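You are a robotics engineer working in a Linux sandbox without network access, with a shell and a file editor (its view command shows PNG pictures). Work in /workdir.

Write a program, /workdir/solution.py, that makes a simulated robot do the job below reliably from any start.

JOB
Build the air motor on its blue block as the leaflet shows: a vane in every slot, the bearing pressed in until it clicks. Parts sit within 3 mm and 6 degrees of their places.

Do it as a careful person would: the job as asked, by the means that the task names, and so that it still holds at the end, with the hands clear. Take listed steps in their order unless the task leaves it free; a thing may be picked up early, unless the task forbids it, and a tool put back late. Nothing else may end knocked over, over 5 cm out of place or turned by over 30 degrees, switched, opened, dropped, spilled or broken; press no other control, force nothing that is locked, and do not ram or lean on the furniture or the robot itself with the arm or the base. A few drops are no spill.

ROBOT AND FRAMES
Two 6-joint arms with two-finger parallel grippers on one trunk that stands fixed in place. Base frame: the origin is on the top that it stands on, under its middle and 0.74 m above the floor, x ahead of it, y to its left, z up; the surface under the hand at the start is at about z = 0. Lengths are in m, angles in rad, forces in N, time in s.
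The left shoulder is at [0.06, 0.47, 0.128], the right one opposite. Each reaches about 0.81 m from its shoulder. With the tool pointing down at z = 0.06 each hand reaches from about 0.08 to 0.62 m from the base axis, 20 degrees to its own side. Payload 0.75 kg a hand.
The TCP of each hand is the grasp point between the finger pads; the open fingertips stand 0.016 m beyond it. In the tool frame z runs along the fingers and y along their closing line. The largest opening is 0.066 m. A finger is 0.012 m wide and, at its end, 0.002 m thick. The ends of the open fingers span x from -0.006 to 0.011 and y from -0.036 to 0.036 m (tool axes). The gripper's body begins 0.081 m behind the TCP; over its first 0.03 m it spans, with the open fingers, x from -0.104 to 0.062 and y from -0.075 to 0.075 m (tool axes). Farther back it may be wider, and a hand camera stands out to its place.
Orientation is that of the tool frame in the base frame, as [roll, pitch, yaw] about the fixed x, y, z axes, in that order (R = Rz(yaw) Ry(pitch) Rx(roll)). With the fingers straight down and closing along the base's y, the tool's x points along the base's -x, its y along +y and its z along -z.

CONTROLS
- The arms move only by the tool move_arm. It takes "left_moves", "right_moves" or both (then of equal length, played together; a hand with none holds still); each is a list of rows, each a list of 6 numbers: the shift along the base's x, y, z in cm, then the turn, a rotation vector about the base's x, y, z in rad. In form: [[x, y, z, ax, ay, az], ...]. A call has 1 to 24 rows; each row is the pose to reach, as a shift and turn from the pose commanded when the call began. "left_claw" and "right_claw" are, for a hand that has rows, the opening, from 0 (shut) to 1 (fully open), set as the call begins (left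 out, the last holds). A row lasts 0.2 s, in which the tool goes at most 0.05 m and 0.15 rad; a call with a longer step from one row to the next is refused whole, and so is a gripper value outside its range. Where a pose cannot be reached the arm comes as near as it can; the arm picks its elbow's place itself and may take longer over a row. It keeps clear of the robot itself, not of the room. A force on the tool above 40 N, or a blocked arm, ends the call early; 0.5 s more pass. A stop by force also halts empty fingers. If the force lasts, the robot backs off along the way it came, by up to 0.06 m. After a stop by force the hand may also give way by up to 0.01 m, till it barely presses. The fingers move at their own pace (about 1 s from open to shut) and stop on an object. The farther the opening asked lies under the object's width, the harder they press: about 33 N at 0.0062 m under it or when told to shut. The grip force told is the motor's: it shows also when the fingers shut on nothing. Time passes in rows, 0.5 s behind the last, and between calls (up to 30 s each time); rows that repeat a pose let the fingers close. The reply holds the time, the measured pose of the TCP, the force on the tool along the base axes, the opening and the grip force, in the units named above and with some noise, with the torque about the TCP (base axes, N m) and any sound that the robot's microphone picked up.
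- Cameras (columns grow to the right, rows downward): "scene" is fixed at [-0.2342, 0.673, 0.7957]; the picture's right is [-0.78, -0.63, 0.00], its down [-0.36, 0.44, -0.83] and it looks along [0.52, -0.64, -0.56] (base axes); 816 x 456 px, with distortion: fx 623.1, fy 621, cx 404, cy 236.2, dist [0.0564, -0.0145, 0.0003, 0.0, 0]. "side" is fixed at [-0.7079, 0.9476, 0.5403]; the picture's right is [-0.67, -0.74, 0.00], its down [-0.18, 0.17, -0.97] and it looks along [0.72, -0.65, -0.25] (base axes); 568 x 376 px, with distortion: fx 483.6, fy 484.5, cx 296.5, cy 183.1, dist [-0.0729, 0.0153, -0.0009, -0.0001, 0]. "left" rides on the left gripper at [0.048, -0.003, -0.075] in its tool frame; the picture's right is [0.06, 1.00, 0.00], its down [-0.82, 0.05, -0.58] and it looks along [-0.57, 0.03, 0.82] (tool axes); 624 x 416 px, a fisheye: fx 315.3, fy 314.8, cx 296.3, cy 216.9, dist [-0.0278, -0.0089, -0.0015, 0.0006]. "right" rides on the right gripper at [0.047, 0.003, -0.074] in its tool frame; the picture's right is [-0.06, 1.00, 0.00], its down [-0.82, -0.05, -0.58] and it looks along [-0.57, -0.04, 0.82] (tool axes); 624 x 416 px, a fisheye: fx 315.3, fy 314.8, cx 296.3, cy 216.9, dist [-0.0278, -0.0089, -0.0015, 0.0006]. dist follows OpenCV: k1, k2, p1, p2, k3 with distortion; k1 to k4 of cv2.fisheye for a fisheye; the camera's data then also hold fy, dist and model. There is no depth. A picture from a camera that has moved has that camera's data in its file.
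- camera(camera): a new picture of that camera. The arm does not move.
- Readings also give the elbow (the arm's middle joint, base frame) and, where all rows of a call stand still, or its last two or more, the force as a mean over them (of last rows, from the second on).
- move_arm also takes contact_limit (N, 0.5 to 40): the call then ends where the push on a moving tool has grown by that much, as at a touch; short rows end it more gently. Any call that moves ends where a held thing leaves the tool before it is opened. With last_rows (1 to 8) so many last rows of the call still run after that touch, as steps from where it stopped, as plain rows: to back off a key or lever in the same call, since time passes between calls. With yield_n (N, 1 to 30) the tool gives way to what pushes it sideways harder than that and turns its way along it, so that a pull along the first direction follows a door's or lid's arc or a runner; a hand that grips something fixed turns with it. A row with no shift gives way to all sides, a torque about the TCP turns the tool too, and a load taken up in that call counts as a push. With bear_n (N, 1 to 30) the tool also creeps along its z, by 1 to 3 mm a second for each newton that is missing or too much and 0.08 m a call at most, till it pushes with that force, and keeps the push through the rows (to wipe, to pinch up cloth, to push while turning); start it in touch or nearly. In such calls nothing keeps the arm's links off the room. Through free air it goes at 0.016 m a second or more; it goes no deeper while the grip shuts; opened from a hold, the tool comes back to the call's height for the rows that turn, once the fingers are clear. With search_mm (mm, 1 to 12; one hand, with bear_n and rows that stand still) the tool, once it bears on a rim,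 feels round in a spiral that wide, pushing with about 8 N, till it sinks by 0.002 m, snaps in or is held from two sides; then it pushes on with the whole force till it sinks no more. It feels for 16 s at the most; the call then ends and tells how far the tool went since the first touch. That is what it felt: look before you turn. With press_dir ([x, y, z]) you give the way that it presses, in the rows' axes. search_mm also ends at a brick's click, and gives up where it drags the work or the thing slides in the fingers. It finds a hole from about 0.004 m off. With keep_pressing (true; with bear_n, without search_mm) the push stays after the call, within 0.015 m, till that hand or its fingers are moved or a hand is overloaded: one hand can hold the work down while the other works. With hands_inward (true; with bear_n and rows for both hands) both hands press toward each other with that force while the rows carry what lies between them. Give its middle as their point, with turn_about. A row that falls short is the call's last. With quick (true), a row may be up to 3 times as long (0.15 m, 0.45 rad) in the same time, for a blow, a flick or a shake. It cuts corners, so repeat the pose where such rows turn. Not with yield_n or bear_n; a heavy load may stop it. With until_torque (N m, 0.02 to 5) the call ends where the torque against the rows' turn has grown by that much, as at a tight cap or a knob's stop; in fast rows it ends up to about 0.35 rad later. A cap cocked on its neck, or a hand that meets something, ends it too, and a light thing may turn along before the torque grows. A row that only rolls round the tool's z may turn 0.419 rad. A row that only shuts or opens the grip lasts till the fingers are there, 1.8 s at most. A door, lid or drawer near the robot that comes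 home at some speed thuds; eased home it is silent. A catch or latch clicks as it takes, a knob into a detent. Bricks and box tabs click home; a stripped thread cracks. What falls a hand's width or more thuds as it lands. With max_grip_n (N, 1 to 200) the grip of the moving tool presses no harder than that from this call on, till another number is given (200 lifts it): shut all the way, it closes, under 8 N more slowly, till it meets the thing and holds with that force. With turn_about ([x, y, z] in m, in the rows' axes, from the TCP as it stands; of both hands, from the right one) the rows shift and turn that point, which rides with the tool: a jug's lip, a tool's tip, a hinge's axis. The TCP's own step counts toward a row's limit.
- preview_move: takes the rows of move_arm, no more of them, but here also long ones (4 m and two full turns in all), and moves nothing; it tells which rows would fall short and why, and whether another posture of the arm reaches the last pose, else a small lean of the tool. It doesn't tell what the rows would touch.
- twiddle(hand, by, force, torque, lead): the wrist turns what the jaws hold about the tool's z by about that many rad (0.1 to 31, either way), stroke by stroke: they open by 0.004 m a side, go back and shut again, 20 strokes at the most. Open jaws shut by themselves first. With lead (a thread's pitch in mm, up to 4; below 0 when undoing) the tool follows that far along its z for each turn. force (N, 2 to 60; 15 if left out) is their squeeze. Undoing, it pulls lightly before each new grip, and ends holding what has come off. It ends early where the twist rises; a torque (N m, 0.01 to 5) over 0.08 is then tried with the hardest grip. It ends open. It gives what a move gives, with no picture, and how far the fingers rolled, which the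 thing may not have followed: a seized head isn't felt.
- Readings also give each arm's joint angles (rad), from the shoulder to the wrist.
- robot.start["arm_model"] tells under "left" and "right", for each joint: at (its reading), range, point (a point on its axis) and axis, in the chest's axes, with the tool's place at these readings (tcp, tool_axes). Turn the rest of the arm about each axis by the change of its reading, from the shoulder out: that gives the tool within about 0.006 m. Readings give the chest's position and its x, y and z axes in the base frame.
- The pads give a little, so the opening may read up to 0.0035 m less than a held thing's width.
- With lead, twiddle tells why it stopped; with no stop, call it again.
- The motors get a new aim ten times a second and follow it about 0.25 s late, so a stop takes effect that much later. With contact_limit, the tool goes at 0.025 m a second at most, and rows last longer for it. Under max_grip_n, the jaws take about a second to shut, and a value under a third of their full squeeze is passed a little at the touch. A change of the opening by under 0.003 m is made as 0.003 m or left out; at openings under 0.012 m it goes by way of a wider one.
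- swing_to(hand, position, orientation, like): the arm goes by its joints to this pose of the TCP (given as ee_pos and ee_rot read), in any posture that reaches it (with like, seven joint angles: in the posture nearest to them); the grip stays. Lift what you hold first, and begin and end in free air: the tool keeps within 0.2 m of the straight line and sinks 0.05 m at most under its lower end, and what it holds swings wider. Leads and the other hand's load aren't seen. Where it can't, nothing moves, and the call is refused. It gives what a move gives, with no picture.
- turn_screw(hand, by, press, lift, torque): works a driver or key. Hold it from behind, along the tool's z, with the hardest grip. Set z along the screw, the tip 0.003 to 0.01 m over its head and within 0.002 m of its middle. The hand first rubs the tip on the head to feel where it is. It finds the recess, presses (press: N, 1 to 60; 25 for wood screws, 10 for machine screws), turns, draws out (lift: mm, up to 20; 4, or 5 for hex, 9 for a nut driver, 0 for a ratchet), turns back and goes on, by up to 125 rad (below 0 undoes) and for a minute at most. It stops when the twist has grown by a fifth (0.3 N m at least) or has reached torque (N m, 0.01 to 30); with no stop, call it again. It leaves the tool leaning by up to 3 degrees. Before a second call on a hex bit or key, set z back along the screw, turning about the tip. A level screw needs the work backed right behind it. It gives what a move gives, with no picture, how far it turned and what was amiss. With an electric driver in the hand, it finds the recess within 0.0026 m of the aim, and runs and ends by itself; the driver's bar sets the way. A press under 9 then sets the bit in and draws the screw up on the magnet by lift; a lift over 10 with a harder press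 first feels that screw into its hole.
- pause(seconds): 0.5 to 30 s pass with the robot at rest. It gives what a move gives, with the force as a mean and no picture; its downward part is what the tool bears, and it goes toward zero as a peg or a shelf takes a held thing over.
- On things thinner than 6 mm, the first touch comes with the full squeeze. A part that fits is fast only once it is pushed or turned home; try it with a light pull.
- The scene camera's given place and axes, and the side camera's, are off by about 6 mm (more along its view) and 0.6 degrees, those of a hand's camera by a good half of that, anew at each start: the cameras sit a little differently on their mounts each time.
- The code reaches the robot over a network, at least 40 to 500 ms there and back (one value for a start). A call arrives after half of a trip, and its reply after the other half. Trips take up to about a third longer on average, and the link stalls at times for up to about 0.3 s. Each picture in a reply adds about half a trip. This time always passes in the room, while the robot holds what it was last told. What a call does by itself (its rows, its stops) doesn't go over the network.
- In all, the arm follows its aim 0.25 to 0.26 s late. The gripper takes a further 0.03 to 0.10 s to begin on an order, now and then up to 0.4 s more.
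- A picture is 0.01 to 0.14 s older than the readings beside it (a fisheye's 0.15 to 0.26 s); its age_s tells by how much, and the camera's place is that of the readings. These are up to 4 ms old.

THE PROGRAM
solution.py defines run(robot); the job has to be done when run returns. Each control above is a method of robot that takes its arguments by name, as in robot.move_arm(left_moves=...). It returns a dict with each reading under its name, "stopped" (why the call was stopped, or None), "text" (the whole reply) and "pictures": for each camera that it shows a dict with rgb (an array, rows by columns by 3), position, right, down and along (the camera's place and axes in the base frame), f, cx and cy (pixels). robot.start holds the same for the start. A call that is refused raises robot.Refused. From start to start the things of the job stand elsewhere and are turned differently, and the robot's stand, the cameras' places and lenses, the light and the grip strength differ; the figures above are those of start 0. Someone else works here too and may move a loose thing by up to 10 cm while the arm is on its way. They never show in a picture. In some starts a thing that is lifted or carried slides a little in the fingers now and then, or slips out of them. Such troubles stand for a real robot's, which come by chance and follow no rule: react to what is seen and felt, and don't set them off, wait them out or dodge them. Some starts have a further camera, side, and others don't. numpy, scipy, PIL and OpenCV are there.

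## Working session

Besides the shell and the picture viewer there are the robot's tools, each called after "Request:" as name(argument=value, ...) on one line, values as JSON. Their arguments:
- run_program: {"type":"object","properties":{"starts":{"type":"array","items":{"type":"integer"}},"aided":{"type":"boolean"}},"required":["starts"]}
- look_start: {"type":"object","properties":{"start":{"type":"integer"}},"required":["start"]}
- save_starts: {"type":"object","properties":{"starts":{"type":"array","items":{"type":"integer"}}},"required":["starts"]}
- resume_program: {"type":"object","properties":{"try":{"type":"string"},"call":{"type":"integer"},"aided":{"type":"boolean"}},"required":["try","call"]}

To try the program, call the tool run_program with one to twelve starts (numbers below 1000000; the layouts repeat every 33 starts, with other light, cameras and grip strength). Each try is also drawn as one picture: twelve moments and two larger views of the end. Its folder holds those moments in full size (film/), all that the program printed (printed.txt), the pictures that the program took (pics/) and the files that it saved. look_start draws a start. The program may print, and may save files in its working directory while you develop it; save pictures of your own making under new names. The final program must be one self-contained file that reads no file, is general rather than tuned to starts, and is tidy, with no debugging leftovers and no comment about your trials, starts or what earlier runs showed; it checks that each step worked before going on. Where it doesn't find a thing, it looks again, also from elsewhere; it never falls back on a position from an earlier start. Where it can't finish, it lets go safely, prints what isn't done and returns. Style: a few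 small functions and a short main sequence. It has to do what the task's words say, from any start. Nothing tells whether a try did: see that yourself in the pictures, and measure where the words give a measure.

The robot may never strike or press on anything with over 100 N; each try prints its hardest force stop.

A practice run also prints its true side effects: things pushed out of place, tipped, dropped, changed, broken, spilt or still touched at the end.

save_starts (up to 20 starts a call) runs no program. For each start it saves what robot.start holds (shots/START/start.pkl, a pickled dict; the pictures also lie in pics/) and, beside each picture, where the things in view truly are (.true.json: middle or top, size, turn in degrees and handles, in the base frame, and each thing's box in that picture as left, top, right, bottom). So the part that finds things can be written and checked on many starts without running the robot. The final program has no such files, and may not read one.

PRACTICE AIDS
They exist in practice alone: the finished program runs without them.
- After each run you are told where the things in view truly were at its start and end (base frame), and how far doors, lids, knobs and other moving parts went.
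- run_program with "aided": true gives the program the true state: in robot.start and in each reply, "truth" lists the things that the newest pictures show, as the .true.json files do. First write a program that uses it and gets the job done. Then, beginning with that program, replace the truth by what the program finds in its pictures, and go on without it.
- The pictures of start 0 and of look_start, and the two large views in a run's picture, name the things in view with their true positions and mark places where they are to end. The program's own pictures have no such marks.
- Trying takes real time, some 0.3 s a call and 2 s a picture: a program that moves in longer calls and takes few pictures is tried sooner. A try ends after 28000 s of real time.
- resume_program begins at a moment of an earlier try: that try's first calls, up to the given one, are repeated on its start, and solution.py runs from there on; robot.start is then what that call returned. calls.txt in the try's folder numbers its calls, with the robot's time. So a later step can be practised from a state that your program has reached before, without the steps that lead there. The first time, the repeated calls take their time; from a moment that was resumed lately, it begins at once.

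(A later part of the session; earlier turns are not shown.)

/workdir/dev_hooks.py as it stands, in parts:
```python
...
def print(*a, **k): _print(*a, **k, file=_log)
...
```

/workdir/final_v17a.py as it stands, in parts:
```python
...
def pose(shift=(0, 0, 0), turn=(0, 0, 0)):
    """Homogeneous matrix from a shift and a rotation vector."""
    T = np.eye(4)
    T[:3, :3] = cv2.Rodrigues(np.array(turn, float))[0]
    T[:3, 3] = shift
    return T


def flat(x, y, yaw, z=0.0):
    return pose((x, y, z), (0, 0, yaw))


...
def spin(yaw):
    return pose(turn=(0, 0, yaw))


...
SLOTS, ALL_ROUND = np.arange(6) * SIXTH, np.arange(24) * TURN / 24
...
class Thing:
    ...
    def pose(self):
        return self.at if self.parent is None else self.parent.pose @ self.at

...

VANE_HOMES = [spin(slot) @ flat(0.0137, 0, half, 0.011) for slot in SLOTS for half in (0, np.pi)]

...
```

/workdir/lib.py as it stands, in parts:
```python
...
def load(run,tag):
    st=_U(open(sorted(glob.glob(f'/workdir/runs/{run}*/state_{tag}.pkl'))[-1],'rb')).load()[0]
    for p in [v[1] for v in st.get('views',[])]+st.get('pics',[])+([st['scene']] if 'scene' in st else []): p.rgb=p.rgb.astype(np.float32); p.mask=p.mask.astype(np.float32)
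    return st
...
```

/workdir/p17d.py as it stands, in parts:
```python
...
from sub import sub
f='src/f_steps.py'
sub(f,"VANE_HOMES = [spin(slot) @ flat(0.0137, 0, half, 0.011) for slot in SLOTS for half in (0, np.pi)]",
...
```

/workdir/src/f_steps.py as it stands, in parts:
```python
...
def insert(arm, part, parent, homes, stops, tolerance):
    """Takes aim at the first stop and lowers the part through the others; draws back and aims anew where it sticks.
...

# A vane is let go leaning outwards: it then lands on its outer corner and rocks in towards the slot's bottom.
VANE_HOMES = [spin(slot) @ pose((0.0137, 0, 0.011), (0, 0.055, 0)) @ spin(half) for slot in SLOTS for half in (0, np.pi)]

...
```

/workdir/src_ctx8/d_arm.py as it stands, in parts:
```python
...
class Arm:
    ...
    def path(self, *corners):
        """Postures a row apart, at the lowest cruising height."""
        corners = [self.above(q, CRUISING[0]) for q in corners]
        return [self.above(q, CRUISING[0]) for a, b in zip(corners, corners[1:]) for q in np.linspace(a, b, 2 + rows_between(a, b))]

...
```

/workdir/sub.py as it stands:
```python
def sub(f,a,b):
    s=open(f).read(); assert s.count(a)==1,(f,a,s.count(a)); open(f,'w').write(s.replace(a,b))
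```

```bash
cd /workdir; cat t95.py; cat t97.py; cat from.sh; cat build.sh
```

```text
import glob,re,numpy as np
np.set_printoptions(precision=2,suppress=True,linewidth=180)
R=[];names=[]
for d in sorted(glob.glob('runs/'+__import__('sys').argv[1]+'*')):
    try: L=open(d+'/log.txt').read()
    except: continue
    L=re.sub(r'np.float64\(([^)]*)\)',r'\1',L)
    prev=[]
    for seg in L.split('STEP ')[1:]:
        if not seg.startswith('set_vane'): continue
        m=re.search(r'sunk \[([^\]]*)\] (\S+) (\S+) (\S+)',seg)
        if not m: continue
        rad=lambda l:[float(x) for x in re.findall(r'\(5[123], ([\d.]+), \d+\)',l)]
        t=[l for l in seg[:m.start()].split('\n') if 'rotor yaw' in l]
        if t: prev=rad(t[-1])
        e=[l for l in seg[m.end():].split('\n') if ' ends' in l]
        if not e: continue
        now=rad(e[0]); rest=list(now)
        if len(now)==len(prev)+1:
            from itertools import combinations
            k=min(range(len(now)),key=lambda k:np.abs(np.array(sorted(now[:k]+now[k+1:]))-sorted(prev)).sum())
            lean=float(re.findall(r'plan vane \S+ \S+ lean (\S+)',seg)[-1])
            lo=re.findall(r'lower vane 29.0 .*true \[([^\]]*)\] tilt (\d+)',seg)
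            R.append([now[k],*np.array(m[1].split(),float),abs(np.cos(float(m[2])))*np.sign(np.cos(float(m[2]))),abs(float(m[3])),lean,float(lo[-1][1]) if lo else 0]); names.append(d[5:])
        prev=now
R=np.array(R); np.save('land.npy',R)
print(len(R),'cols r dx dy h tilt yaw half bearing lean truetilt')
for lo,hi in ((0,60),(60,120),(120,181)):
    s=R[(R[:,7]>=lo)&(R[:,7]<hi)]; print(lo,len(s),np.percentile(s[:,0],[5,25,50,75,90,100]))
s=R[R[:,7]>60]
for c,n in ((3,'h'),(8,'lean'),(6,'half'),(9,'tilt'),(1,'dx')):
    v=s[:,c]*(s[:,6] if c==1 else 1); q=np.unique(np.percentile(v,[0,25,50,75,100]))
    print(n,[(round(a,1),int(m.sum()),round(s[m,0].mean(),1),round((s[m,0]>16).mean(),2)) for a,b in zip(q,list(q[1:])+[99]) for m in [(v>=a)&(v<b)] if m.sum()>2].__repr__().replace('np.float64',''))
for r,n in zip(R,names):
    if r[0]>16.2: print(n,r)
from lib import *
from lib import _U
import sys
R=[];names=[]
for d in sorted(sum([glob.glob('runs/'+a+'*') for a in sys.argv[1:]],[])):
    try: L=open(d+'/log.txt').read()
    except: continue
    L=re.sub(r'np.float64\(([^)]*)\)',r'\1',L); prev=[]
    for seg in L.split('STEP ')[1:]:
        if not seg.startswith('set_vane'): continue
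        m=re.search(r'sunk \[([^\]]*)\] (\S+) (\S+) (\S+)',seg)
        if not m: continue
        rad=lambda l:[float(x) for x in re.findall(r'\(5[123], ([\d.]+), \d+\)',l)]
        t=[l for l in seg[:m.start()].split('\n') if 'rotor yaw' in l]
        if t: prev=rad(t[-1])
        e=[l for l in seg[m.end():].split('\n') if ' ends' in l]
        if not e: continue
        now=rad(e[0]); c=re.findall(r'c(\d+)\] lower vane 29.0',seg[:m.start()])
        if len(now)==len(prev)+1 and c:
            k=min(range(len(now)),key=lambda k:np.abs(np.array(sorted(now[:k]+now[k+1:]))-sorted(prev)).sum())
            try: st=_U(open(f'{d}/tr_{int(c[-1]):03d}.pkl','rb')).load()[0]
            except Exception as ex: prev=now; continue
            arm,v=st['arm'],st['things'][-1]; ro=arm.bench.rotor
            out=(v.pose-ro.pose)[:3,3]*[1,1,0]; out/=np.linalg.norm(out)
            g=np.array([(x,0,z) for x in np.linspace(-5.5,5.5,23) for z in np.linspace(20,44,49)])*MM
            p=apply(v.at,g); rise=.016-p[:,2]; ins=(rise>0)&(p[:,0]>-.0014-.36*rise)&(p[:,0]<.0086+.19*rise)
            w=(apply(v.pose,g[ins])-apply(v.pose,[0,0,.022]))@out*1e3
            s=np.array(m[1].split(),float); half=np.sign(np.cos(float(m[2])))
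            R.append([now[k],abs(float(m[3])),w.mean(),arm.pose[:3,0]@out,s[2],s[0]*half,abs(s[1]),np.pi-tilt_of(arm.pose),d[5:8]=='084',(arm.pose[:3,3]-apply(v.pose,[0,0,.022]))@out*1e3]); names.append(d[5:])
        prev=now
R=np.array(R); np.save('land.npy',R); print(len(R))
s=R[R[:,1]>60]
for sign in (1,-1):
  for lo,hi in ((-9,-.5),(-.5,.8),(.8,1.7),(1.7,9)):
    m=(s[:,3]*sign>0)&(s[:,2]>=lo)&(s[:,2]<hi)
    if m.any(): print('toolx.out',sign,'grip offset',lo,hi,'n',m.sum(),'r',np.percentile(s[m,0],[10,50,75,90,100]),'>16: %.2f'%(s[m,0]>16).mean(),'h %.0f'%s[m,4].mean(),'tcp %.1f'%s[m,9].mean())
for lo,hi in ((0,.15),(.15,.35),(.35,.6),(.6,9)):
    m=(s[:,6]>=lo)&(s[:,6]<hi); print('dy',lo,m.sum(),(s[m,0]>16).mean().round(2))
#!/bin/bash
# from.sh RUN STEP [UNTIL]: dev build that resumes from checkpoint sSTEP of RUN ('' 0 = from the beginning)
cd /workdir; echo "FROM, UNTIL = ('$1', $2), ${3:-99}" > dev_from.py; ./build.sh dev_hooks.py dev_from.py
if [ -n "$1" ]; then ls -d runs/$1*; grep -h "CHECKPOINT s$2 " runs/$1*/log.txt | sed 's/.*CHECK/CHECK/'; fi
#!/bin/bash
# build.sh [dev files...]: concatenates src/ (+ dev files) into solution.py; with no dev files, lines ending in #D are left out
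cd /workdir
if [ $# -eq 0 ]; then cat src/*.py | grep -v '#D$' > solution.py; else cat src/*.py "$@" > solution.py; fi
python -c "import ast;ast.parse(open('solution.py').read())"
```

```bash
cd /workdir && python - <<'E'
import sys
sys.path.insert(0,'.')
from sub import sub
sub('f_steps.py' if False else 'src/f_steps.py', """# A vane is let go leaning outwards: it then lands on its outer corner and rocks in towards the slot's bottom.
VANE_HOMES = [spin(slot) @ pose((0.0137, 0, 0.011), (0, 0.055, 0)) @ spin(half) for slot in SLOTS for half in (0, np.pi)]""", """VANE_HOMES = [spin(slot) @ flat(0.0137, 0, half, 0.011) for slot in SLOTS for half in (0, np.pi)]""")
E
cat sub.py; cat src/*.py | grep -v '#D$' | cmp - final_v17a.py && echo reverted; python t95.py '0[78]' | head -9
```

```text
def sub(f,a,b):
    s=open(f).read(); assert s.count(a)==1,(f,a,s.count(a)); open(f,'w').write(s.replace(a,b))
reverted
422 cols r dx dy h tilt yaw half bearing lean truetilt
0 147 [13.4 14.  14.4 15.2 15.7 16.6]
60 148 [13.07 14.   14.4  15.53 16.4  18.  ]
120 127 [13.26 14.1  14.4  15.6  17.7  20.  ]
h [((12.3), 69, (15.0), (0.17)), ((17.1), 66, (15.0), (0.2)), ((21.3), 70, (14.9), (0.16)), ((25.2), 69, (14.9), (0.25))]
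lean [((0.2), 191, (14.8), (0.15)), ((0.3), 80, (15.3), (0.29)), ((0.8), 4, (14.8), (0.25))]
half [((-1.0), 155, (15.0), (0.2)), ((1.0), 120, (14.8), (0.18))]
tilt [((0.0), 15, (15.4), (0.33)), ((1.0), 257, (14.9), (0.18)), ((5.0), 3, (15.3), (0.33))]
dx [((-2.0), 68, (14.5), (0.12)), ((-0.2), 69, (15.0), (0.25)), ((0.2), 69, (15.1), (0.12)), ((0.8), 68, (15.1), (0.29))]
```

```bash
cd /workdir && cat src/d_arm.py; cat dev_hooks.py; cat dev_creep.py
```

```text
# ---------------------------------------------------------------- the arms

WIDE, NEAR, FINE = (30, 20, 12, 8, 4, 2.5, 2.5), (10, 6, 4, 2.5, 2.5), (5, 3, 2.5)
OPEN = 0.066
FRICTION, LAG = np.array([[3, 15, 10, 3, 5, 5], [0, -2, 14, 0, 0, 0]]) * 1e-3
STIFFNESS = np.array([45, 230, 230, 20, 45, 10])
GENTLY = np.array([0.3, 0.7, 0.7, 0.3, 0.7, 0.3])
CRUISING, LEVELS = 0.2, np.arange(0.05, 0.36, 0.03)
BODY = np.array([[(-24, -80, -120), (28, 80, -76)], [(-115, -22, -170), (0, 22, -76)], [(-40, -40, -240), (40, 40, -76)],
                 [(30, -30, -150), (67, 30, -62)]]) * MM


def gap_to_hand(points, shut, opened, load):
    """The least distance of points in the tool frame from a load's boxes and from the gripper between two openings."""
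    points = np.column_stack([points[:, 0], np.abs(points[:, 1]), points[:, 2]])
    rise = np.clip(0.016 - points[:, 2:], 0, 0.08)
    finger = ([-0.0014, shut / 2, -0.076] + rise * [-0.36, 0, 0],
              [0.0086, opened / 2 + 0.002, 0.016] + rise * [0.19, 0.45, 0])
    return min(np.linalg.norm(points - np.clip(points, *box), axis=1).min(initial=0.05) for box in (finger, *BODY, *load))


def rows_between(a, b):
    """How many rows it takes from one posture to another at an easy pace."""
    poses = [tool_at(np.zeros(3), q) for q in np.linspace(a, b, 5)]
    steps = [inverse(T) @ U for T, U in zip(poses, poses[1:])]
    most = max(max(np.linalg.norm(step[:3, 3]) / 0.036, np.linalg.norm(turn_of(step)) / 0.13) for step in steps)
    return max(4 * most, abs(a[2] - b[2]) / 0.18)


def drawn_in(q):
    return np.array([q[0], -0.35, 1.95, 0, 1.55, q[5]])


def path_through(*corners):
    """Postures a row apart."""
    return [q for a, b in zip(corners, corners[1:]) for q in np.linspace(a, b, 3 + int(rows_between(a, b)))]


class Arm:
    """One arm with its camera. It learns how the true hand differs from the readings and from the commands."""

    def __init__(self, robot, side, bench):
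        self.robot, self.side, self.bench, self.reply = robot, side, bench, robot.start
        self.shoulder = np.add(robot.start['chest position'], robot.start['arm_model'][side]['point'][1])
        self.command = self.reading
        self.mount = inverse(self.reading) @ Picture(robot.start['pictures'][side]).eye
        self.errors, self.slack = np.zeros(14), np.zeros(6)
        self.aim, self.lag, self.way = self.joints, LAG, np.zeros(6)
        self.parked, self.mishaps = False, []

    @property
    def reading(self):
        T = pose(self.reply[self.side + '_ee_pos'])
        T[:3, :3] = Rotation.from_euler('xyz', self.reply[self.side + '_ee_rot']).as_matrix()
        return T

    @property
    def joints(self):
        return joints_for(self.shoulder, self.reading)

    @property
    def opening(self):
        return self.reply[self.side + '_gripper_width']

    @property
    def push(self):
        return self.reply[self.side + '_ft_force'][2]

    @property
    def pose(self):
        return self.hand_at(self.joints + self.slack, self.errors)

    def hand_at(self, q, errors):
        """True hand pose for joint readings; errors are six joint offsets, two sags and the camera's seat."""
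        sag = [0, errors[6] * np.sin(q[1] + 0.2), errors[7] * np.sin(q[1] + q[2]), 0, 0, 0]
        return tool_at(self.shoulder, q + errors[:6] + sag)

    def readings_for(self, T):
        q = joints_for(self.shoulder, T)
        return q - self.errors[:6] - [0, self.errors[6] * np.sin(q[1] + 0.2), self.errors[7] * np.sin(q[1] + q[2]), 0, 0, 0]

    def eye_at(self, hand, errors):
        return hand @ self.mount @ pose(errors[8:11], errors[11:14])

    # seeing

    def picture(self, fingers_hidden=True):
        picture = Picture(self.robot.camera(camera=self.side)['pictures'][self.side])
        picture.eye = self.eye_at(self.pose, self.errors)
        for sign in (1, -1) if fingers_hidden else ():
            corners = finger_edges(self.opening, sign) + np.outer([2, 2, 1, 0, 0, 0], [0, sign, 0])
            rim = np.vstack([line(a, b, ANY, 8) for a, b in zip(corners, corners[1:])])[:, :3]
            picture.cover(apply(inverse(picture.eye) @ self.pose, rim))
        return picture

    def frames(self, things, errors, slack, shifts):
        """The things in the camera's frame, for a guess at all that is unknown."""
        world = {self: self.hand_at(self.joints + slack, errors)}
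        for thing, shift in zip(things, np.reshape(shifts, (-1, 6))):
            base = np.eye(4) if thing.parent is None else world[thing.parent] if thing.parent in world else thing.parent.pose
            world[thing] = base @ thing.shifted(shift)
        camera = inverse(self.eye_at(world[self], errors))
        return [camera @ world[thing] for thing in things]

    def fit(self, picture, things, reaches):
        cov = block_diag(np.eye(6) * 0.002 ** 2, *[thing.cov for thing in things])
        x, cov, counts = adjust(
            picture, things, lambda x: self.frames(things, self.errors, self.slack + x[:6], x[6:]), cov, reaches)
        for thing, count in zip(things, counts):
            thing.seen, thing.fitting, thing.clarity = count
            thing.found = thing.fitting >= max(0.45 * thing.seen - 4, 4 * thing.held) and np.sum(counts, 0)[1] >= 20
        return x, cov

    def look(self, picture, things, reaches=FINE):
        """Measures the things (parents first) and the hand's own slack in one picture, if the lowest and topmost fit."""
        x, cov = self.fit(picture, things, reaches)
        standing = [thing for thing in things if not thing.held]
        if standing and not (standing[0].found and standing[-1].found):
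            return False
        self.slack = self.slack + x[:6]
        picture.eye = self.eye_at(self.pose, self.errors)
        for k, thing in enumerate(things):
            own = slice(6 + 6 * k, 12 + 6 * k)
            thing.at, thing.cov = thing.shifted(x[own]), cov[own, own]
        return True

    # moving

    def rows(self, poses):
        """Poses as rows; a turn that passes half a round counts on."""
        rows = np.array([[*(100 * (T[:3, 3] - self.command[:3, 3])), *turn_of(T @ inverse(self.command))] for T in poses])
        for before, turn in zip(rows[:, 3:], rows[1:, 3:]):
            if np.linalg.norm(turn - before) > np.pi:
                turn *= 1 - TURN / np.linalg.norm(turn)
        return {self.side + '_moves': rows.tolist()}

    def admits(self, T):
        """Whether a pose is so far from the arm's own base that the robot goes there, with a little to spare."""
        inward = (self.shoulder - T[:3, 3]) * [1, 1, 0]
        if np.linalg.norm(inward) > 0.26:
            return True
        down = [self.over(pose(0.03 * inward) @ T, height) for height in (0.1, -0.003)]
        way = [*np.linspace(drawn_in(self.aim), drawn_in(down[0]), 6), *np.linspace(drawn_in(down[0]), down[0], 4), down[1]]
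        return 'fall short' not in self.robot.preview_move(**self.rows([tool_at(self.shoulder, q) for q in way]))['text']

    def send(self, poses, **options):
        """Plays poses as rows; tells whether they ran to their end."""
        try:
            self.reply = self.robot.move_arm(**self.rows(poses), **options)
        except self.robot.Refused as refusal:
            raise Trouble(f'a move was refused: {refusal}')
        self.command = poses[-1]
        stopped = self.reply['stopped'] or np.abs(joints_for(self.shoulder, self.command) - self.joints)[:3].max() > 0.2
        if stopped and not self.reply['stopped']: print('STOPPED short', joints_for(self.shoulder, self.command), self.joints)  #D
        if stopped or 'bear_n' in options:
            self.take_up()
        return not stopped

    def take_up(self):
        """Reckons the command anew from the readings."""
        self.aim = self.joints + self.slack
        self.command = tool_at(self.shoulder, self.aim + self.way * FRICTION - self.lag)

    def give(self, q):
        """How far each joint gives for a newton from below."""
        heights = np.array([tool_at(self.shoulder, q + turn)[2, 3] for turn in 1e-4 * np.eye(6)])
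        return (heights - tool_at(self.shoulder, q)[2, 3]) / 1e-4 / STIFFNESS

    def follow(self, waypoints, load=0, **options):
        """Goes through joint readings; each joint is commanded ahead by as much as friction and a load hold it back.

        A stretched arm goes slowly, as its friction then reads as a large force.
        """
        if np.isnan(waypoints).any():
            raise Trouble('a place is out of reach')
        poses, q, rest = [], joints_for(self.shoulder, self.command), self.aim
        for self.aim in waypoints:
            turning = np.abs(self.aim - rest) > 0.002
            self.way, rest = np.where(turning, np.sign(self.aim - rest), self.way), np.where(turning, self.aim, rest)
            goal = np.clip(self.aim + self.way * FRICTION - self.lag - load * self.give(self.aim), LOWEST, HIGHEST)
            n = 1 + int(rows_between(q, goal) / np.clip((min(q[2], goal[2]) - 0.55) / 0.6, 0.25, 1))
            poses += [tool_at(self.shoulder, q + (goal - q) * k / n) for k in range(1, n + 1)]
            q = goal
        return all(self.send(poses[k:k + 24], **options) for k in range(0, len(poses), 24))

    def learn(self, gain=1.0):
        """Takes what the joints have fallen short of their aim as the lag to expect."""
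        short = np.clip(self.lag + gain * (self.joints + self.slack - self.aim), -0.07, 0.07) - self.lag
        self.aim, self.lag = self.aim + short, self.lag + short

    def grip(self, opening):
        self.send([self.command] * 2, **{self.side + '_claw': float(np.clip(opening / OPEN, 0, 1))})

    def holds(self, part):
        return max(part.width - 0.003, 0.0009) < self.opening < part.width + 0.002

    def rise(self, height):
        way = [self.over(self.pose, step) for step in np.linspace(0, height, 2 + int(height / 0.007))[1:]]
        for stretch in np.array_split(way, 1 + (height > 0.05)):
            self.learn(GENTLY)
            self.follow(stretch)

    def over(self, T, height):
        """Joint readings for a pose raised straight up, and from the shoulder once the arm is too stretched for that."""
        for straight in np.linspace(height, 0, 12):
            q = self.readings_for(up(straight) @ T)
            if q[2] > 0.72:
                break
        return q if straight == height else self.above(q, T[2, 3] + height)

    def above(self, q, height):
        """A posture raised till the TCP is at least that high: straight up if it is folded, else from the shoulder."""
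        T, folded = self.hand_at(q, self.errors), np.clip(2 * (q[2] - 1.9), 0, 1)
        if folded and height > T[2, 3]:
            q = q + wrap(self.readings_for(up(folded * (height - T[2, 3])) @ T) - self.readings_for(T))
        for _ in range(3):
            tcp = self.hand_at(q, self.errors)[:3, 3]
            q = q - [0, max(height - tcp[2], 0) / max(np.linalg.norm(tcp - self.shoulder), 0.2), 0, 0, 0, 0]
        return q

    def way_down(self, T, height):
        """Joint readings that end at T with every joint last turning its usual way, so that friction repeats."""
        way = [self.over(T, height * share) for share in (1, 1, 1, 0.85, 0.65, 0.45, 0.28, 0.13, 0)]
        return np.array(way) - np.outer([0, 1, 0.4, 0, 0, 0, 0, 0, 0], [0.009, 0, 0, 0.01, 0, 0.012])

    def clearance(self, q, obstacles, openings=(0, OPEN), load=()):
        """The least distance of the hand and forearm from the obstacles, the table and the arm's own base."""
        hand = self.hand_at(q, self.errors)
        points = np.vstack([apply(inverse(hand), obstacles), apply(inverse(tool_at(self.shoulder, q)), TRUNK)])
        points = points[np.all(np.abs(points + [0.02, 0, 0.07]) < [0.14, 0.13, 0.2], 1)]
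        elbow = apply(pose(self.shoulder, (0, 0, q[0])) @ pose(turn=(0, q[1], 0)), UPPER_ARM)
        forearm = apply(hand, [0, 0, -HAND]) - elbow
        along = np.clip((obstacles - elbow) @ forearm / FOREARM ** 2, 0, 1)
        lowest = hand[2, 3] + np.min(BODY * hand[2, :3], axis=1).sum(1).min()
        beside = np.linalg.norm(elbow + along[:, None] * forearm - obstacles, axis=1).min() - 0.04
        x, y, z = (apply(hand, [(0, 0.075, -0.09), (0, -0.075, -0.09)]) - self.shoulder).T
        own_base = np.maximum(np.hypot(x, y) - 0.13, z - 0.025).min()
        return min(gap_to_hand(points, *openings, load), lowest, beside, own_base)

    def lifted(self, path, room):
        """A path at cruising height, but higher or lower where that gives more room; with its cost in front."""
        grid = [[self.above(q, height) for height in LEVELS] for q in path]
        costs = np.maximum(4 - 100 * np.array([list(map(room, column)) for column in grid]), 0) ** 3
        costs[[0, -1]] = np.cumsum(costs[[0, -1]], 1)
        ways = [(0, [])] * len(LEVELS)
        for column, extra in zip(grid, costs + np.maximum(LEVELS - CRUISING, 60 * (CRUISING - LEVELS))):
            best = [min(ways[max(k - 1, 0):k + 2], key=first) for k in range(len(ways))]
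            ways = [(cost + more, way + [q]) for (cost, way), more, q in zip(best, extra, column)]
        return min(ways, key=first)

    def route(self, goal):
        """A way to a posture that keeps clear, swung round at full reach or with the hand drawn in."""
        load = [apply(inverse(self.pose), part.points) for part in self.bench.carried if part.parent is self]
        boxes = [(points.min(0), points.max(0)) for points in load]
        room = partial(self.clearance, obstacles=self.bench.obstacles(), load=boxes)
        direct = [self.above(q, CRUISING) for q in path_through(self.above(self.aim, CRUISING), self.above(goal, CRUISING))]
        if min(map(room, direct)) > 0.035:
            return direct
        paths = path_through(self.aim, goal), path_through(self.aim, drawn_in(self.aim), drawn_in(goal), goal)
        return min([self.lifted(path, room) for path in paths], key=first)[1]

    def travel(self, T):
        """Goes over everything and comes down to T; the other arm makes way."""
        for other in self.bench.arms:
            if other is not self:
                other.park()
        self.bench.active, way = self, self.way_down(T, 0.025)
        if np.isnan(way).any():
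            raise Trouble('a place is out of reach')
        near = np.linalg.norm(self.pose[:2, 3] - T[:2, 3]) < 0.02 and np.abs(way[0] - self.aim)[3:].max() < 0.3
        self.slack, self.lag, self.parked = np.zeros(6), LAG, False
        if not self.follow([*([] if near else self.route(way[0])), *way]):
            raise Trouble('the arm met something on its way')
        self.take_up()

    def park(self):
        if not self.parked:
            goal = np.array([0.45 * np.sign(self.shoulder[1]), -0.5, 1.7, 0, 1.9, 0])
            self.parked = self.follow([*self.route(goal), goal])

    def approach(self, T):
        self.follow(self.way_down(T, 0.018))

    def straight(self, T, step=0.004, **options):
        """Moves in a straight line from where the hand is aimed to T."""
        start = self.hand_at(self.aim, self.errors)
        shift, turn = T[:3, 3] - start[:3, 3], turn_of(inverse(start) @ T)
        n = 1 + int(max(np.linalg.norm(shift) / step, np.linalg.norm(turn) / (8 * step)))
        return self.follow([self.readings_for(pose(shift * s) @ start @ pose(turn=turn * s))
                            for s in np.arange(1, n + 1) / n], **options)


# ---- dev hooks
import pickle, os, base64, zlib
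np.set_printoptions(precision=2, suppress=True, linewidth=200)
_adjust = adjust
DEV = dict(n=0, calls=0); LASTSCORE = []
def adjust(picture, things, frames, cov, reaches):
    x, P, counts = _adjust(picture, things, frames, cov, reaches)
    if DEV.get('quiet'): return x, P, counts
    im = cv2.resize(picture.rgb[..., ::-1].astype(np.uint8), None, fx=2, fy=2, interpolation=cv2.INTER_CUBIC)
    o = np.vstack(list(map(placed, frames(x), visible_outlines(things, frames(x)))))
    found, normal, seen, ok = picture.edges(o, 2.5)
    uv = picture.pixels(o[:, :3]); good = (ok > 0) & (np.abs(np.sum((uv - found) * normal, 1)) < .9)
    for u, s, g in zip(uv, seen, good):
        if s: cv2.circle(im, tuple(int(v) for v in np.round((u + .5) * 2 - .5)), 1, (0, 255, 0) if g else (0, 0, 255), -1)
    DEV['n'] += 1
    cv2.putText(im, '%d c%d' % (DEV['n'], DEV['calls']), (330, 20), 0, .6, (0, 255, 255), 1)
    cv2.imwrite('ov%03d.jpg' % DEV['n'], im, [cv2.IMWRITE_JPEG_QUALITY, 85])
    print('[%d c%d]' % (DEV['n'], DEV['calls']), end='')
    return x, P, counts
class Counting:
    def __init__(s, robot): note_truth(robot.start.get('truth', [])); s.r = robot; s.start = robot.start; s.Refused = robot.Refused
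    def __getattr__(s, name):
        f = getattr(s.r, name)
        def call(*a, **k):
            DEV['calls'] += 1
            if DEV['calls'] > 1200 or DEV.get('troubles', 0) > 5: raise RuntimeError('enough')
            import time; t0 = time.time(); out = f(*a, **k); DEV[name] = DEV.get(name, 0) + time.time() - t0
            if out.get('stopped'): print('STOPPED', out['stopped'])
            if name == 'move_arm':
                side = 'left' if 'left_moves' in k else 'right'
                open('moves.txt', 'a').write(repr((DEV['calls'], side, len(k[side + '_moves']), out['time_s'], list(out[side + '_joint angles']), list(out[side + '_ft_force']), list(out[side + '_moment']), bool(out.get('stopped')))) + '\n')
            if 'truth' in out: note_truth(out['truth'])
            for l in out.get('text', '').split('\n'):
                if any(w in l.lower() for w in ('click', 'thud', 'sound', 'crack', 'heard')): print('SOUND', l[:200])
            return out
        return call
    def __reduce__(s): return (int, ())
def truth(robot, name):
    return [t for t in robot.start['truth'] if t['name'] == name]
def true_flat(t, z=0): return flat(t['centre'][0], t['centre'][1], np.radians(t['yaw']), z)
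class _P(pickle.Pickler):
    def persistent_id(s, o):
        if isinstance(o, Counting): return 'robot'
        if callable(o) and globals().get(getattr(o, '__name__', '')) is o: return 'g:' + o.__name__
class _U(pickle.Unpickler):
    def persistent_load(s, k): return s.robot if k == 'robot' else globals()[k[2:]]
def checkpoint(tag, state):
    _P(open('state_%s.pkl' % tag, 'wb')).dump((state, DEV['calls'])); print('CHECKPOINT', tag, 'call', DEV['calls'])
def restore(robot, run, tag):
    import glob
    u = _U(open(sorted(glob.glob('/workdir/runs/%s*/state_%s.pkl' % (run, tag)))[-1], 'rb')); u.robot = robot
    state, DEV['calls'] = u.load(); return state
_log = open('log.txt', 'w', buffering=1)
_print = print
def print(*a, **k): _print(*a, **k, file=_log)
def aided_bench(robot):
    b = Bench(robot)
    for t, name in ((b.block, 'motor bench block'), (b.cylinder, 'motor cylinder'), (b.rotor, 'motor rotor'), (b.plate, 'front end plate'), (b.bearing, 'ball bearing'), (b.holder, 'vane holder'), (b.leaflet, 'air motor leaflet'), (b.stand, 'dowel pin')):
        t.put(None, true_flat(truth(robot, name)[0]), LYING * [5, 5, 1, 1, 1, 2])
    b.stand.at = b.stand.at @ pose((-.038, 0, 0))
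    return b
def said(arm): return [l for l in arm.reply['text'].split('\n') if not l.startswith(('left', 'chest', 'right', 'time'))]
def tell(*names):
    return [(x['name'].split()[-1], [round(v * 1e3) for v in x['centre']], x['yaw'], x['tilt']) for x in DEV.get('truth', []) if any(x['name'].endswith(n) for n in names) and x['centre'][2] > 0.035]

_track, _best_guess = track, best_guess
def best_guess(arm, picture, things, guesses, least, reaches):
    DEV['quiet'] = True
    try: r = _best_guess(arm, picture, things, guesses, least, reaches)
    finally: DEV['quiet'] = False
    if r:
        keep = snapshot(*things)
        for t in things: t.cov = np.eye(6) * 1e-12
        arm.fit(picture, things, (2.5,)); recall(keep)
    return r
_look_around = look_around
def look_around(arm, picture, things):
    print(' wide', [(t.name, t.seen, t.fitting) for t in things], end=''); at = things[0].at
    DEV['quiet'] = True
    try: r = _look_around(arm, picture, things)
    finally: DEV['quiet'] = False
    keep = snapshot(*things)
    arm.fit(picture, things, (2.5,)); recall(keep)
    print(' ->', (things[0].at - at)[:3, 3] * 1e3, [(t.seen, t.fitting) for t in things])
    return r
_find_lean = find_lean
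def find_lean(arm, picture, things):
    DEV['quiet'] = True
    try: r = _find_lean(arm, picture, things)
    finally: DEV['quiet'] = False
    print(' wide lean', r, apply(arm.bench.pin.at, [0, 0, .068]) * 1e3, [(t.seen, t.fitting) for t in things])
    return r
def track(arm, things):
    _P(open('tr_%03d.pkl' % (DEV['calls'] + 1), 'wb')).dump((dict(arm=arm, things=things), DEV['calls']))
    return _track(arm, things)

NAMES = dict(block='motor bench block', cylinder='motor cylinder', rotor='motor rotor', bearing='ball bearing', leaflet='air motor leaflet', pin='dowel pin', vane='rotor vane')
NAMES.update({'lying rotor': 'motor rotor', 'lying cylinder': 'motor cylinder', 'leaning plate': 'front end plate', 'front plate': 'front end plate', 'vane holder': 'vane holder', 'pin stand': 'rotor holder'})
LAST = {}
def note_truth(T):
    DEV['truth'] = T
    for t in T:
        old = LAST.get(t['name'])
        if old and t['name'] != 'rotor vane' and max(old['centre'][2], t['centre'][2]) < .044 and abs(old['centre'][2] - t['centre'][2]) < .003 and np.linalg.norm(np.subtract(old['centre'], t['centre'])) > .008:
            print('MOVED', t['name'], old['centre'], old['yaw'], '->', t['centre'], t['yaw'], t['tilt'])
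        LAST[t['name']] = t
def near_truth(thing, at):
    t = LAST.get(NAMES.get(thing.name))
    return round(1e3 * float(np.linalg.norm(at[:2, 3] - t['centre'][:2]))) if t else None
def off_truth(thing):
    t = LAST.get(NAMES.get(thing.name))
    return t and 'true-off %s %.0f' % (np.round(1e3 * (thing.pose[:2, 3] - t['centre'][:2])), np.degrees(wrap(yaw_of(thing.pose) - np.radians(t['yaw']))))
def held_truth(part):
    c = apply(part.pose, [0, 0, part.height / 2]); T = [t for t in DEV.get('truth', []) if t['name'] == NAMES.get(part.name)]
    t = T and min(T, key=lambda t: np.linalg.norm(c - t['centre']))
    return t and 'true %s tilt %d' % (np.round(1e3 * (t['centre'] - c)), t['tilt'])
def in_motor():
    B = LAST.get('motor bench block')
    if not B: return [[]]
    rel = lambda t: apply(inverse(true_flat(B)), t['centre']) * 1e3
    inside = [t for t in DEV.get('truth', []) if t is not B and np.linalg.norm(rel(t)[:2]) < 35]
    return ['%s %s %d/%d' % (t['name'].split()[-1][:3], np.round(rel(t)).astype(int), np.degrees(wrap(np.radians(t['yaw'] - B['yaw']))), t['tilt']) for t in inside if t['name'] != 'rotor vane'] + [
        sorted((round(rel(t)[2]), round(float(np.hypot(*rel(t)[:2])), 1), t['tilt']) for t in inside if t['name'] == 'rotor vane')]
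def small(views):
    import copy
    out = [(p, copy.copy(q)) for p, q in views]
    for _, q in out: q.rgb, q.mask = q.rgb.astype(np.uint8), q.mask.astype(np.uint8)
    return out
def film(bench):
    DEV['troubles'] = DEV.get('troubles', 0) + 1
    cv2.imwrite('trouble%d.jpg' % DEV['calls'], np.asarray(bench.robot.camera(camera='scene')['pictures']['scene']['rgb'])[..., ::-1])
    print('  truth', [(t['name'].split()[-1], np.round(np.array(t['centre']) * 1e3).astype(int).tolist(), t['tilt']) for t in DEV.get('truth', [])])
def refresh(b):
    class R: start = pickle.load(open('/workdir/shots/0/start.pkl', 'rb'))
    fresh = Bench(R)
    for t, f in zip(b.things, fresh.things):
        for k, v in vars(f).items():
            if k not in ('parent', 'at', 'cov') and (k != 'fallen' or not isinstance(t.fallen, list)) and (k != 'mark' or t is not b.block): setattr(t, k, v)
    for a in b.arms: a.mishaps = getattr(a, "mishaps", [])
    return b
_attempt, _Bench, _run = attempt, Bench, run
def attempt(bench, step):
    DEV['step'] = DEV.get('step', -1) + 1
    if DEV['step'] < FROM[1] or DEV['step'] > UNTIL: return
    checkpoint('s%d' % DEV['step'], dict(bench=bench)); print('STEP', step.__name__)
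    return _attempt(bench, step)
def run(robot):
    import time, traceback
    robot, t0 = Counting(robot), time.time()
    if FROM[0]:
        b = refresh(restore(robot, FROM[0], 's%d' % FROM[1])['bench'])
        globals()['Bench'] = lambda robot: globals().update(Bench=_Bench) or b
    try: _run(robot)
    except RuntimeError: print("ENOUGH")
    except Exception: print(traceback.format_exc())
    print('END', DEV['calls'], round(time.time() - t0), 'cam', round(DEV.get('camera', 0)), 'move', round(DEV.get('move_arm', 0)), 'cpu', round(time.process_time()), in_motor())
def vane_truth():
    B = LAST['motor bench block']; out = []
    for t in DEV.get('truth', []):
        p = apply(inverse(true_flat(B)), t['centre']) * 1e3
        if t['name'] == 'rotor vane' and np.hypot(*p[:2]) < 30: out.append((int(np.degrees(bearing_of(p) - np.pi / 2) % 360), round(float(np.hypot(*p[:2])), 1)))
    return sorted(out)
def turn_test(bench, angle, n):
    rotor = bench.rotor
    angle -= wrap(yaw_of(rotor.at) + angle, SIXTH)
    arm, grip = take_hold(bench, rotor, rotor.pose @ spin(angle))
    arm.picture(); a = vane_truth()
    arm.learn(GENTLY)
    arm.follow([arm.readings_for(rotor.pose @ spin(turn) @ grip) for turn in np.linspace(0, angle, n)])
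    arm.picture(); b = vane_truth()
    rotor.put(bench.block, rotor.at @ spin(angle), LYING * [0.6, 0.6, 5, 1, 1, 4])
    let_go(arm, rotor)
    find_slots(arm)
    return a, b, vane_truth()
def creep_test(bench):
    locate(bench, bench.block); list(vane_ends(bench.active))
    for n in np.random.default_rng(DEV['calls']).permutation([2, 9, 48, 144] * 2):
        before = vane_truth()
        print('\nCREEP', (int(n), before, *turn_test(bench, SIXTH, n)))
STEPS = (*STEPS[:14], creep_test)
```

```bash
cd /workdir && python t97.py 07 08; sed -n 1,110p src/e_finding.py; python - <<'E'
import json,glob
f=glob.glob('/workdir/shots/0/**/*.true.json',recursive=True)[0]
print(str(json.load(open(f)))[:600])
E
```

```text
421
toolx.out 1 grip offset -0.5 0.8 n 17 r [13.84 14.4  15.   15.14 15.5 ] >16: 0.00 h 26 tcp 0.2
toolx.out 1 grip offset 0.8 1.7 n 139 r [13.9  14.6  15.7  17.04 20.  ] >16: 0.21 h 20 tcp 1.8
toolx.out 1 grip offset 1.7 9 n 57 r [13.32 14.6  15.2  16.14 19.2 ] >16: 0.14 h 16 tcp 4.4
toolx.out -1 grip offset -0.5 0.8 n 32 r [13.51 14.1  16.6  17.19 18.4 ] >16: 0.31 h 30 tcp 3.3
toolx.out -1 grip offset 0.8 1.7 n 26 r [13.   14.2  15.65 17.1  18.4 ] >16: 0.19 h 27 tcp 4.3
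toolx.out -1 grip offset 1.7 9 n 3 r [14.5  14.9  17.05 18.34 19.2 ] >16: 0.33 h 18 tcp 6.7
dy 0 71 0.18
dy 0.15 94 0.14
dy 0.35 76 0.24
dy 0.6 33 0.27
# ---------------------------------------------------------------- finding things

TABLE = np.array([(-0.2, -0.62), (0.68, 0.4)])
OUTLOOKS = ((0.22, -0.46), (0.37, -0.47), (0.48, -0.33), (0.28, -0.3), (0.11, -0.31), (0.07, -0.18), (0.3, -0.14),
            (0.14, -0.08), (0.11, 0.31), (0.26, 0.29), (0.36, 0.18), (0.3, 0.05), (0.14, 0.17), (-0.06, 0.09))
LEAFLET_BLUES = {0.94: '000000000', 0.81: '000000000', 0.68: '242111100', 0.58: '142212121',
                 0.44: '000000000', 0.29: '000012332', 0.17: '121013332', 0.03: '000000000'}
VIEWS = ((0.17, 0, 0), (0.13, 0, 0.4), (0.12, 0.8, 0), (0.12, -0.8, 0), (0.1, 0.3, -0.2), (0.1, -0.3, 0.2))


def search(picture, thing, area, count=3):
    """The best places (score, pose) for a thing's pattern in an area of the table."""
    pattern, step = np.vstack(thing.pattern), thing.step
    rim = int(np.linalg.norm(pattern[:, :2], axis=1).max() / step) + 2
    xs, ys = [np.arange(low - rim * step, high + rim * step, step) for low, high in np.transpose(area)]
    kinds, kind_of = np.unique(pattern[:, [2, 6, 7, 8]], axis=0, return_inverse=True)
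    falls = []
    for z, *colour in kinds:
        uv = picture.pixels(apply(inverse(picture.eye), np.stack(np.meshgrid(xs, ys, z, indexing='ij'), -1)[:, :, 0]))
        plan = cv2.GaussianBlur(picture.sample(np.log(picture.rgb + 12) @ np.float32(colour), uv), (0, 0), 0.8)
        fall = -np.array(np.gradient(plan)) * cv2.erode(picture.sample(picture.mask, uv), np.ones((5, 5)))
        falls.append(fall / (np.hypot(*fall) + 0.025))
    best = np.full((len(xs) - 2 * rim, len(ys) - 2 * rim), -1.0)
    best_turn = np.zeros(best.shape)
    for turn in thing.turns:
        score = np.zeros(best.shape, np.float32)
        for (x, y, _, tx, ty, *_), kind in zip(placed(spin(turn), pattern).tolist(), kind_of.ravel()):
            i, j = rim + round(x / step), rim + round(y / step)
            fall = falls[kind][:, i:i + best.shape[0], j:j + best.shape[1]]
            score += ty * fall[0] - tx * fall[1]
        best_turn[score > best] = turn
        best = np.maximum(best, score)
    places = []
    for _ in range(count):
        i, j = np.unravel_index(np.argmax(best), best.shape)
        places.append((best[i, j] / len(pattern), flat(xs[i + rim], ys[j + rim], best_turn[i, j])))
        cv2.circle(best, (int(j), int(i)), int(0.03 / step), -1, -1)
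    return places


def around(point, reach):
    return np.clip(point[:2] + np.array([[-reach], [reach]]), *TABLE)


def turn_anew(picture, thing):
    """Turns a thing so that its mark, if it has one, lies where a spot stands out most from an even surround."""
    if thing.mark:
        middle, radius, step = thing.mark
        turns = np.arange(-0.35, 0.35, step) if thing.held else np.arange(0, TURN - 1e-6, step)
        rings = np.vstack([arc(middle, radius * k, ANY, 12) for k in (0.4, 0.9, 1.5)])
        frame = inverse(picture.eye) @ thing.pose
        uv = picture.pixels(np.array([apply(frame @ spin(turn), rings[:, :3]) for turn in turns]))
        colours = np.log(picture.sample(picture.rgb, uv) + 12)
        unlike = np.abs(colours - np.median(colours[:, 24:], 1, keepdims=True)).sum(-1)
        score = unlike[:, :24].mean(1) - 2 * unlike[:, 24:].mean(1) - 9 * (1 - picture.sample(picture.mask, uv).min(1))
        LASTSCORE[:] = [turns, score]  #D
        if score.max() > 0.15 or not thing.held:
            thing.at = thing.at @ spin(turns[np.argmax(score)])
        thing.cov = thing.cov + np.diag([0, 0, 0, 0, 0, 0.02 ** 2])


def reachable(arm, T):
    q = arm.readings_for(T)
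    return bool(np.all((q > LOWEST + [0.08, 0.08, 0.65, 0.08, 0.08, 0.08]) & (q < HIGHEST - 0.05)))


def look_at(arm, point, distance, yaw=0.0, lean=0.0):
    """Points the hand at a place from a distance, past what it holds, leaning outwards or standing off as far as it must."""
    outward, obstacles = bearing_of(point - arm.shoulder), arm.bench.obstacles()
    past = np.array([0.04, 0.12 * np.sign(arm.shoulder[1]), -0.06]) * len(arm.bench.carried)
    for further in (0, 0.04, 0.09, 0.15):
        for more in np.arange(0, 1.05 - lean, 0.1):
            aimed = pose(point) @ spin(outward) @ pose(turn=(0, -more, 0)) @ pointing_down(yaw, lean)
            T = aimed @ pose(past) @ up(-distance - further)
            if reachable(arm, T) and reachable(arm, up(0.025) @ T) and T[2, 3] > 0.12 \
                    and arm.clearance(arm.readings_for(T), obstacles) > 0.035:
                arm.travel(T)
                return True
    return False


def snapshot(*objects):
    return [(item, dict(vars(item))) for item in objects]


def recall(states):
    for item, state in states:
        vars(item).update(state)


def credit(part, picture, former):
    """How well a held part fits; less for a long slide, and for one that would not show at a slender part's foot."""
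    moved = np.abs(miss(part.at, former)) @ [0, 0, 10, 0.5, 0]
    feet = picture.pixels(apply(inverse(picture.eye) @ part.parent.pose, [part.at[:3, 3], former[:3, 3]]))
    return part.clarity - moved - 0.2 * (part.width < 0.005 and np.linalg.norm(feet[0] - feet[1]) < 1.5)


def best_guess(arm, picture, things, guesses, least, reaches):
    """Fits the things from each guess at the held or else the lowest one's pose; keeps the best fit that beats least."""
    thing, before = things[-1 if things[-1].held else 0], snapshot(arm, picture, *things)
    fits, former = [(least, before)], thing.at
    for at in guesses:
        if max(share for share, _ in fits) < 0.9:
            recall(before)
            thing.at = at
            thing.doubt(1 if thing.held else 2)
            arm.look(picture, things, reaches)
            turn_anew(picture, thing)
            arm.look(picture, things, NEAR)
            fits.append((credit(thing, picture, former) if thing.held else thing.share, snapshot(arm, picture, *things)))
{'time_s': 0.0, 'things': [{'name': 'motor bench block', 'centre': [0.304, -0.149, 0.017], 'size': [0.12, 0.11, 0.034], 'yaw': 176.0, 'tilt': 0, 'foot_top_z': [0.0, 0.034], 'box': [310, 211, 360, 237]}, {'name': 'motor cylinder', 'centre': [0.36, -0.007, 0.023], 'size': [0.058, 0.058, 0.045], 'yaw': 37.0, 'tilt': 0, 'foot_top_z': [0.0, 0.045], 'box': [282, 218, 300, 238]}, {'name': 'dowel pin', 'centre': [0.164, 0.082, 0.039], 'size': [0.004, 0.004, 0.068], 'yaw': -120.0, 'tilt': 0, 'foot_top_z': [0.005, 0.073], 'box': [314, 235, 316, 255]}, {'name': 'motor rotor', 'centre': [0.117, -0.018, 0.
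```

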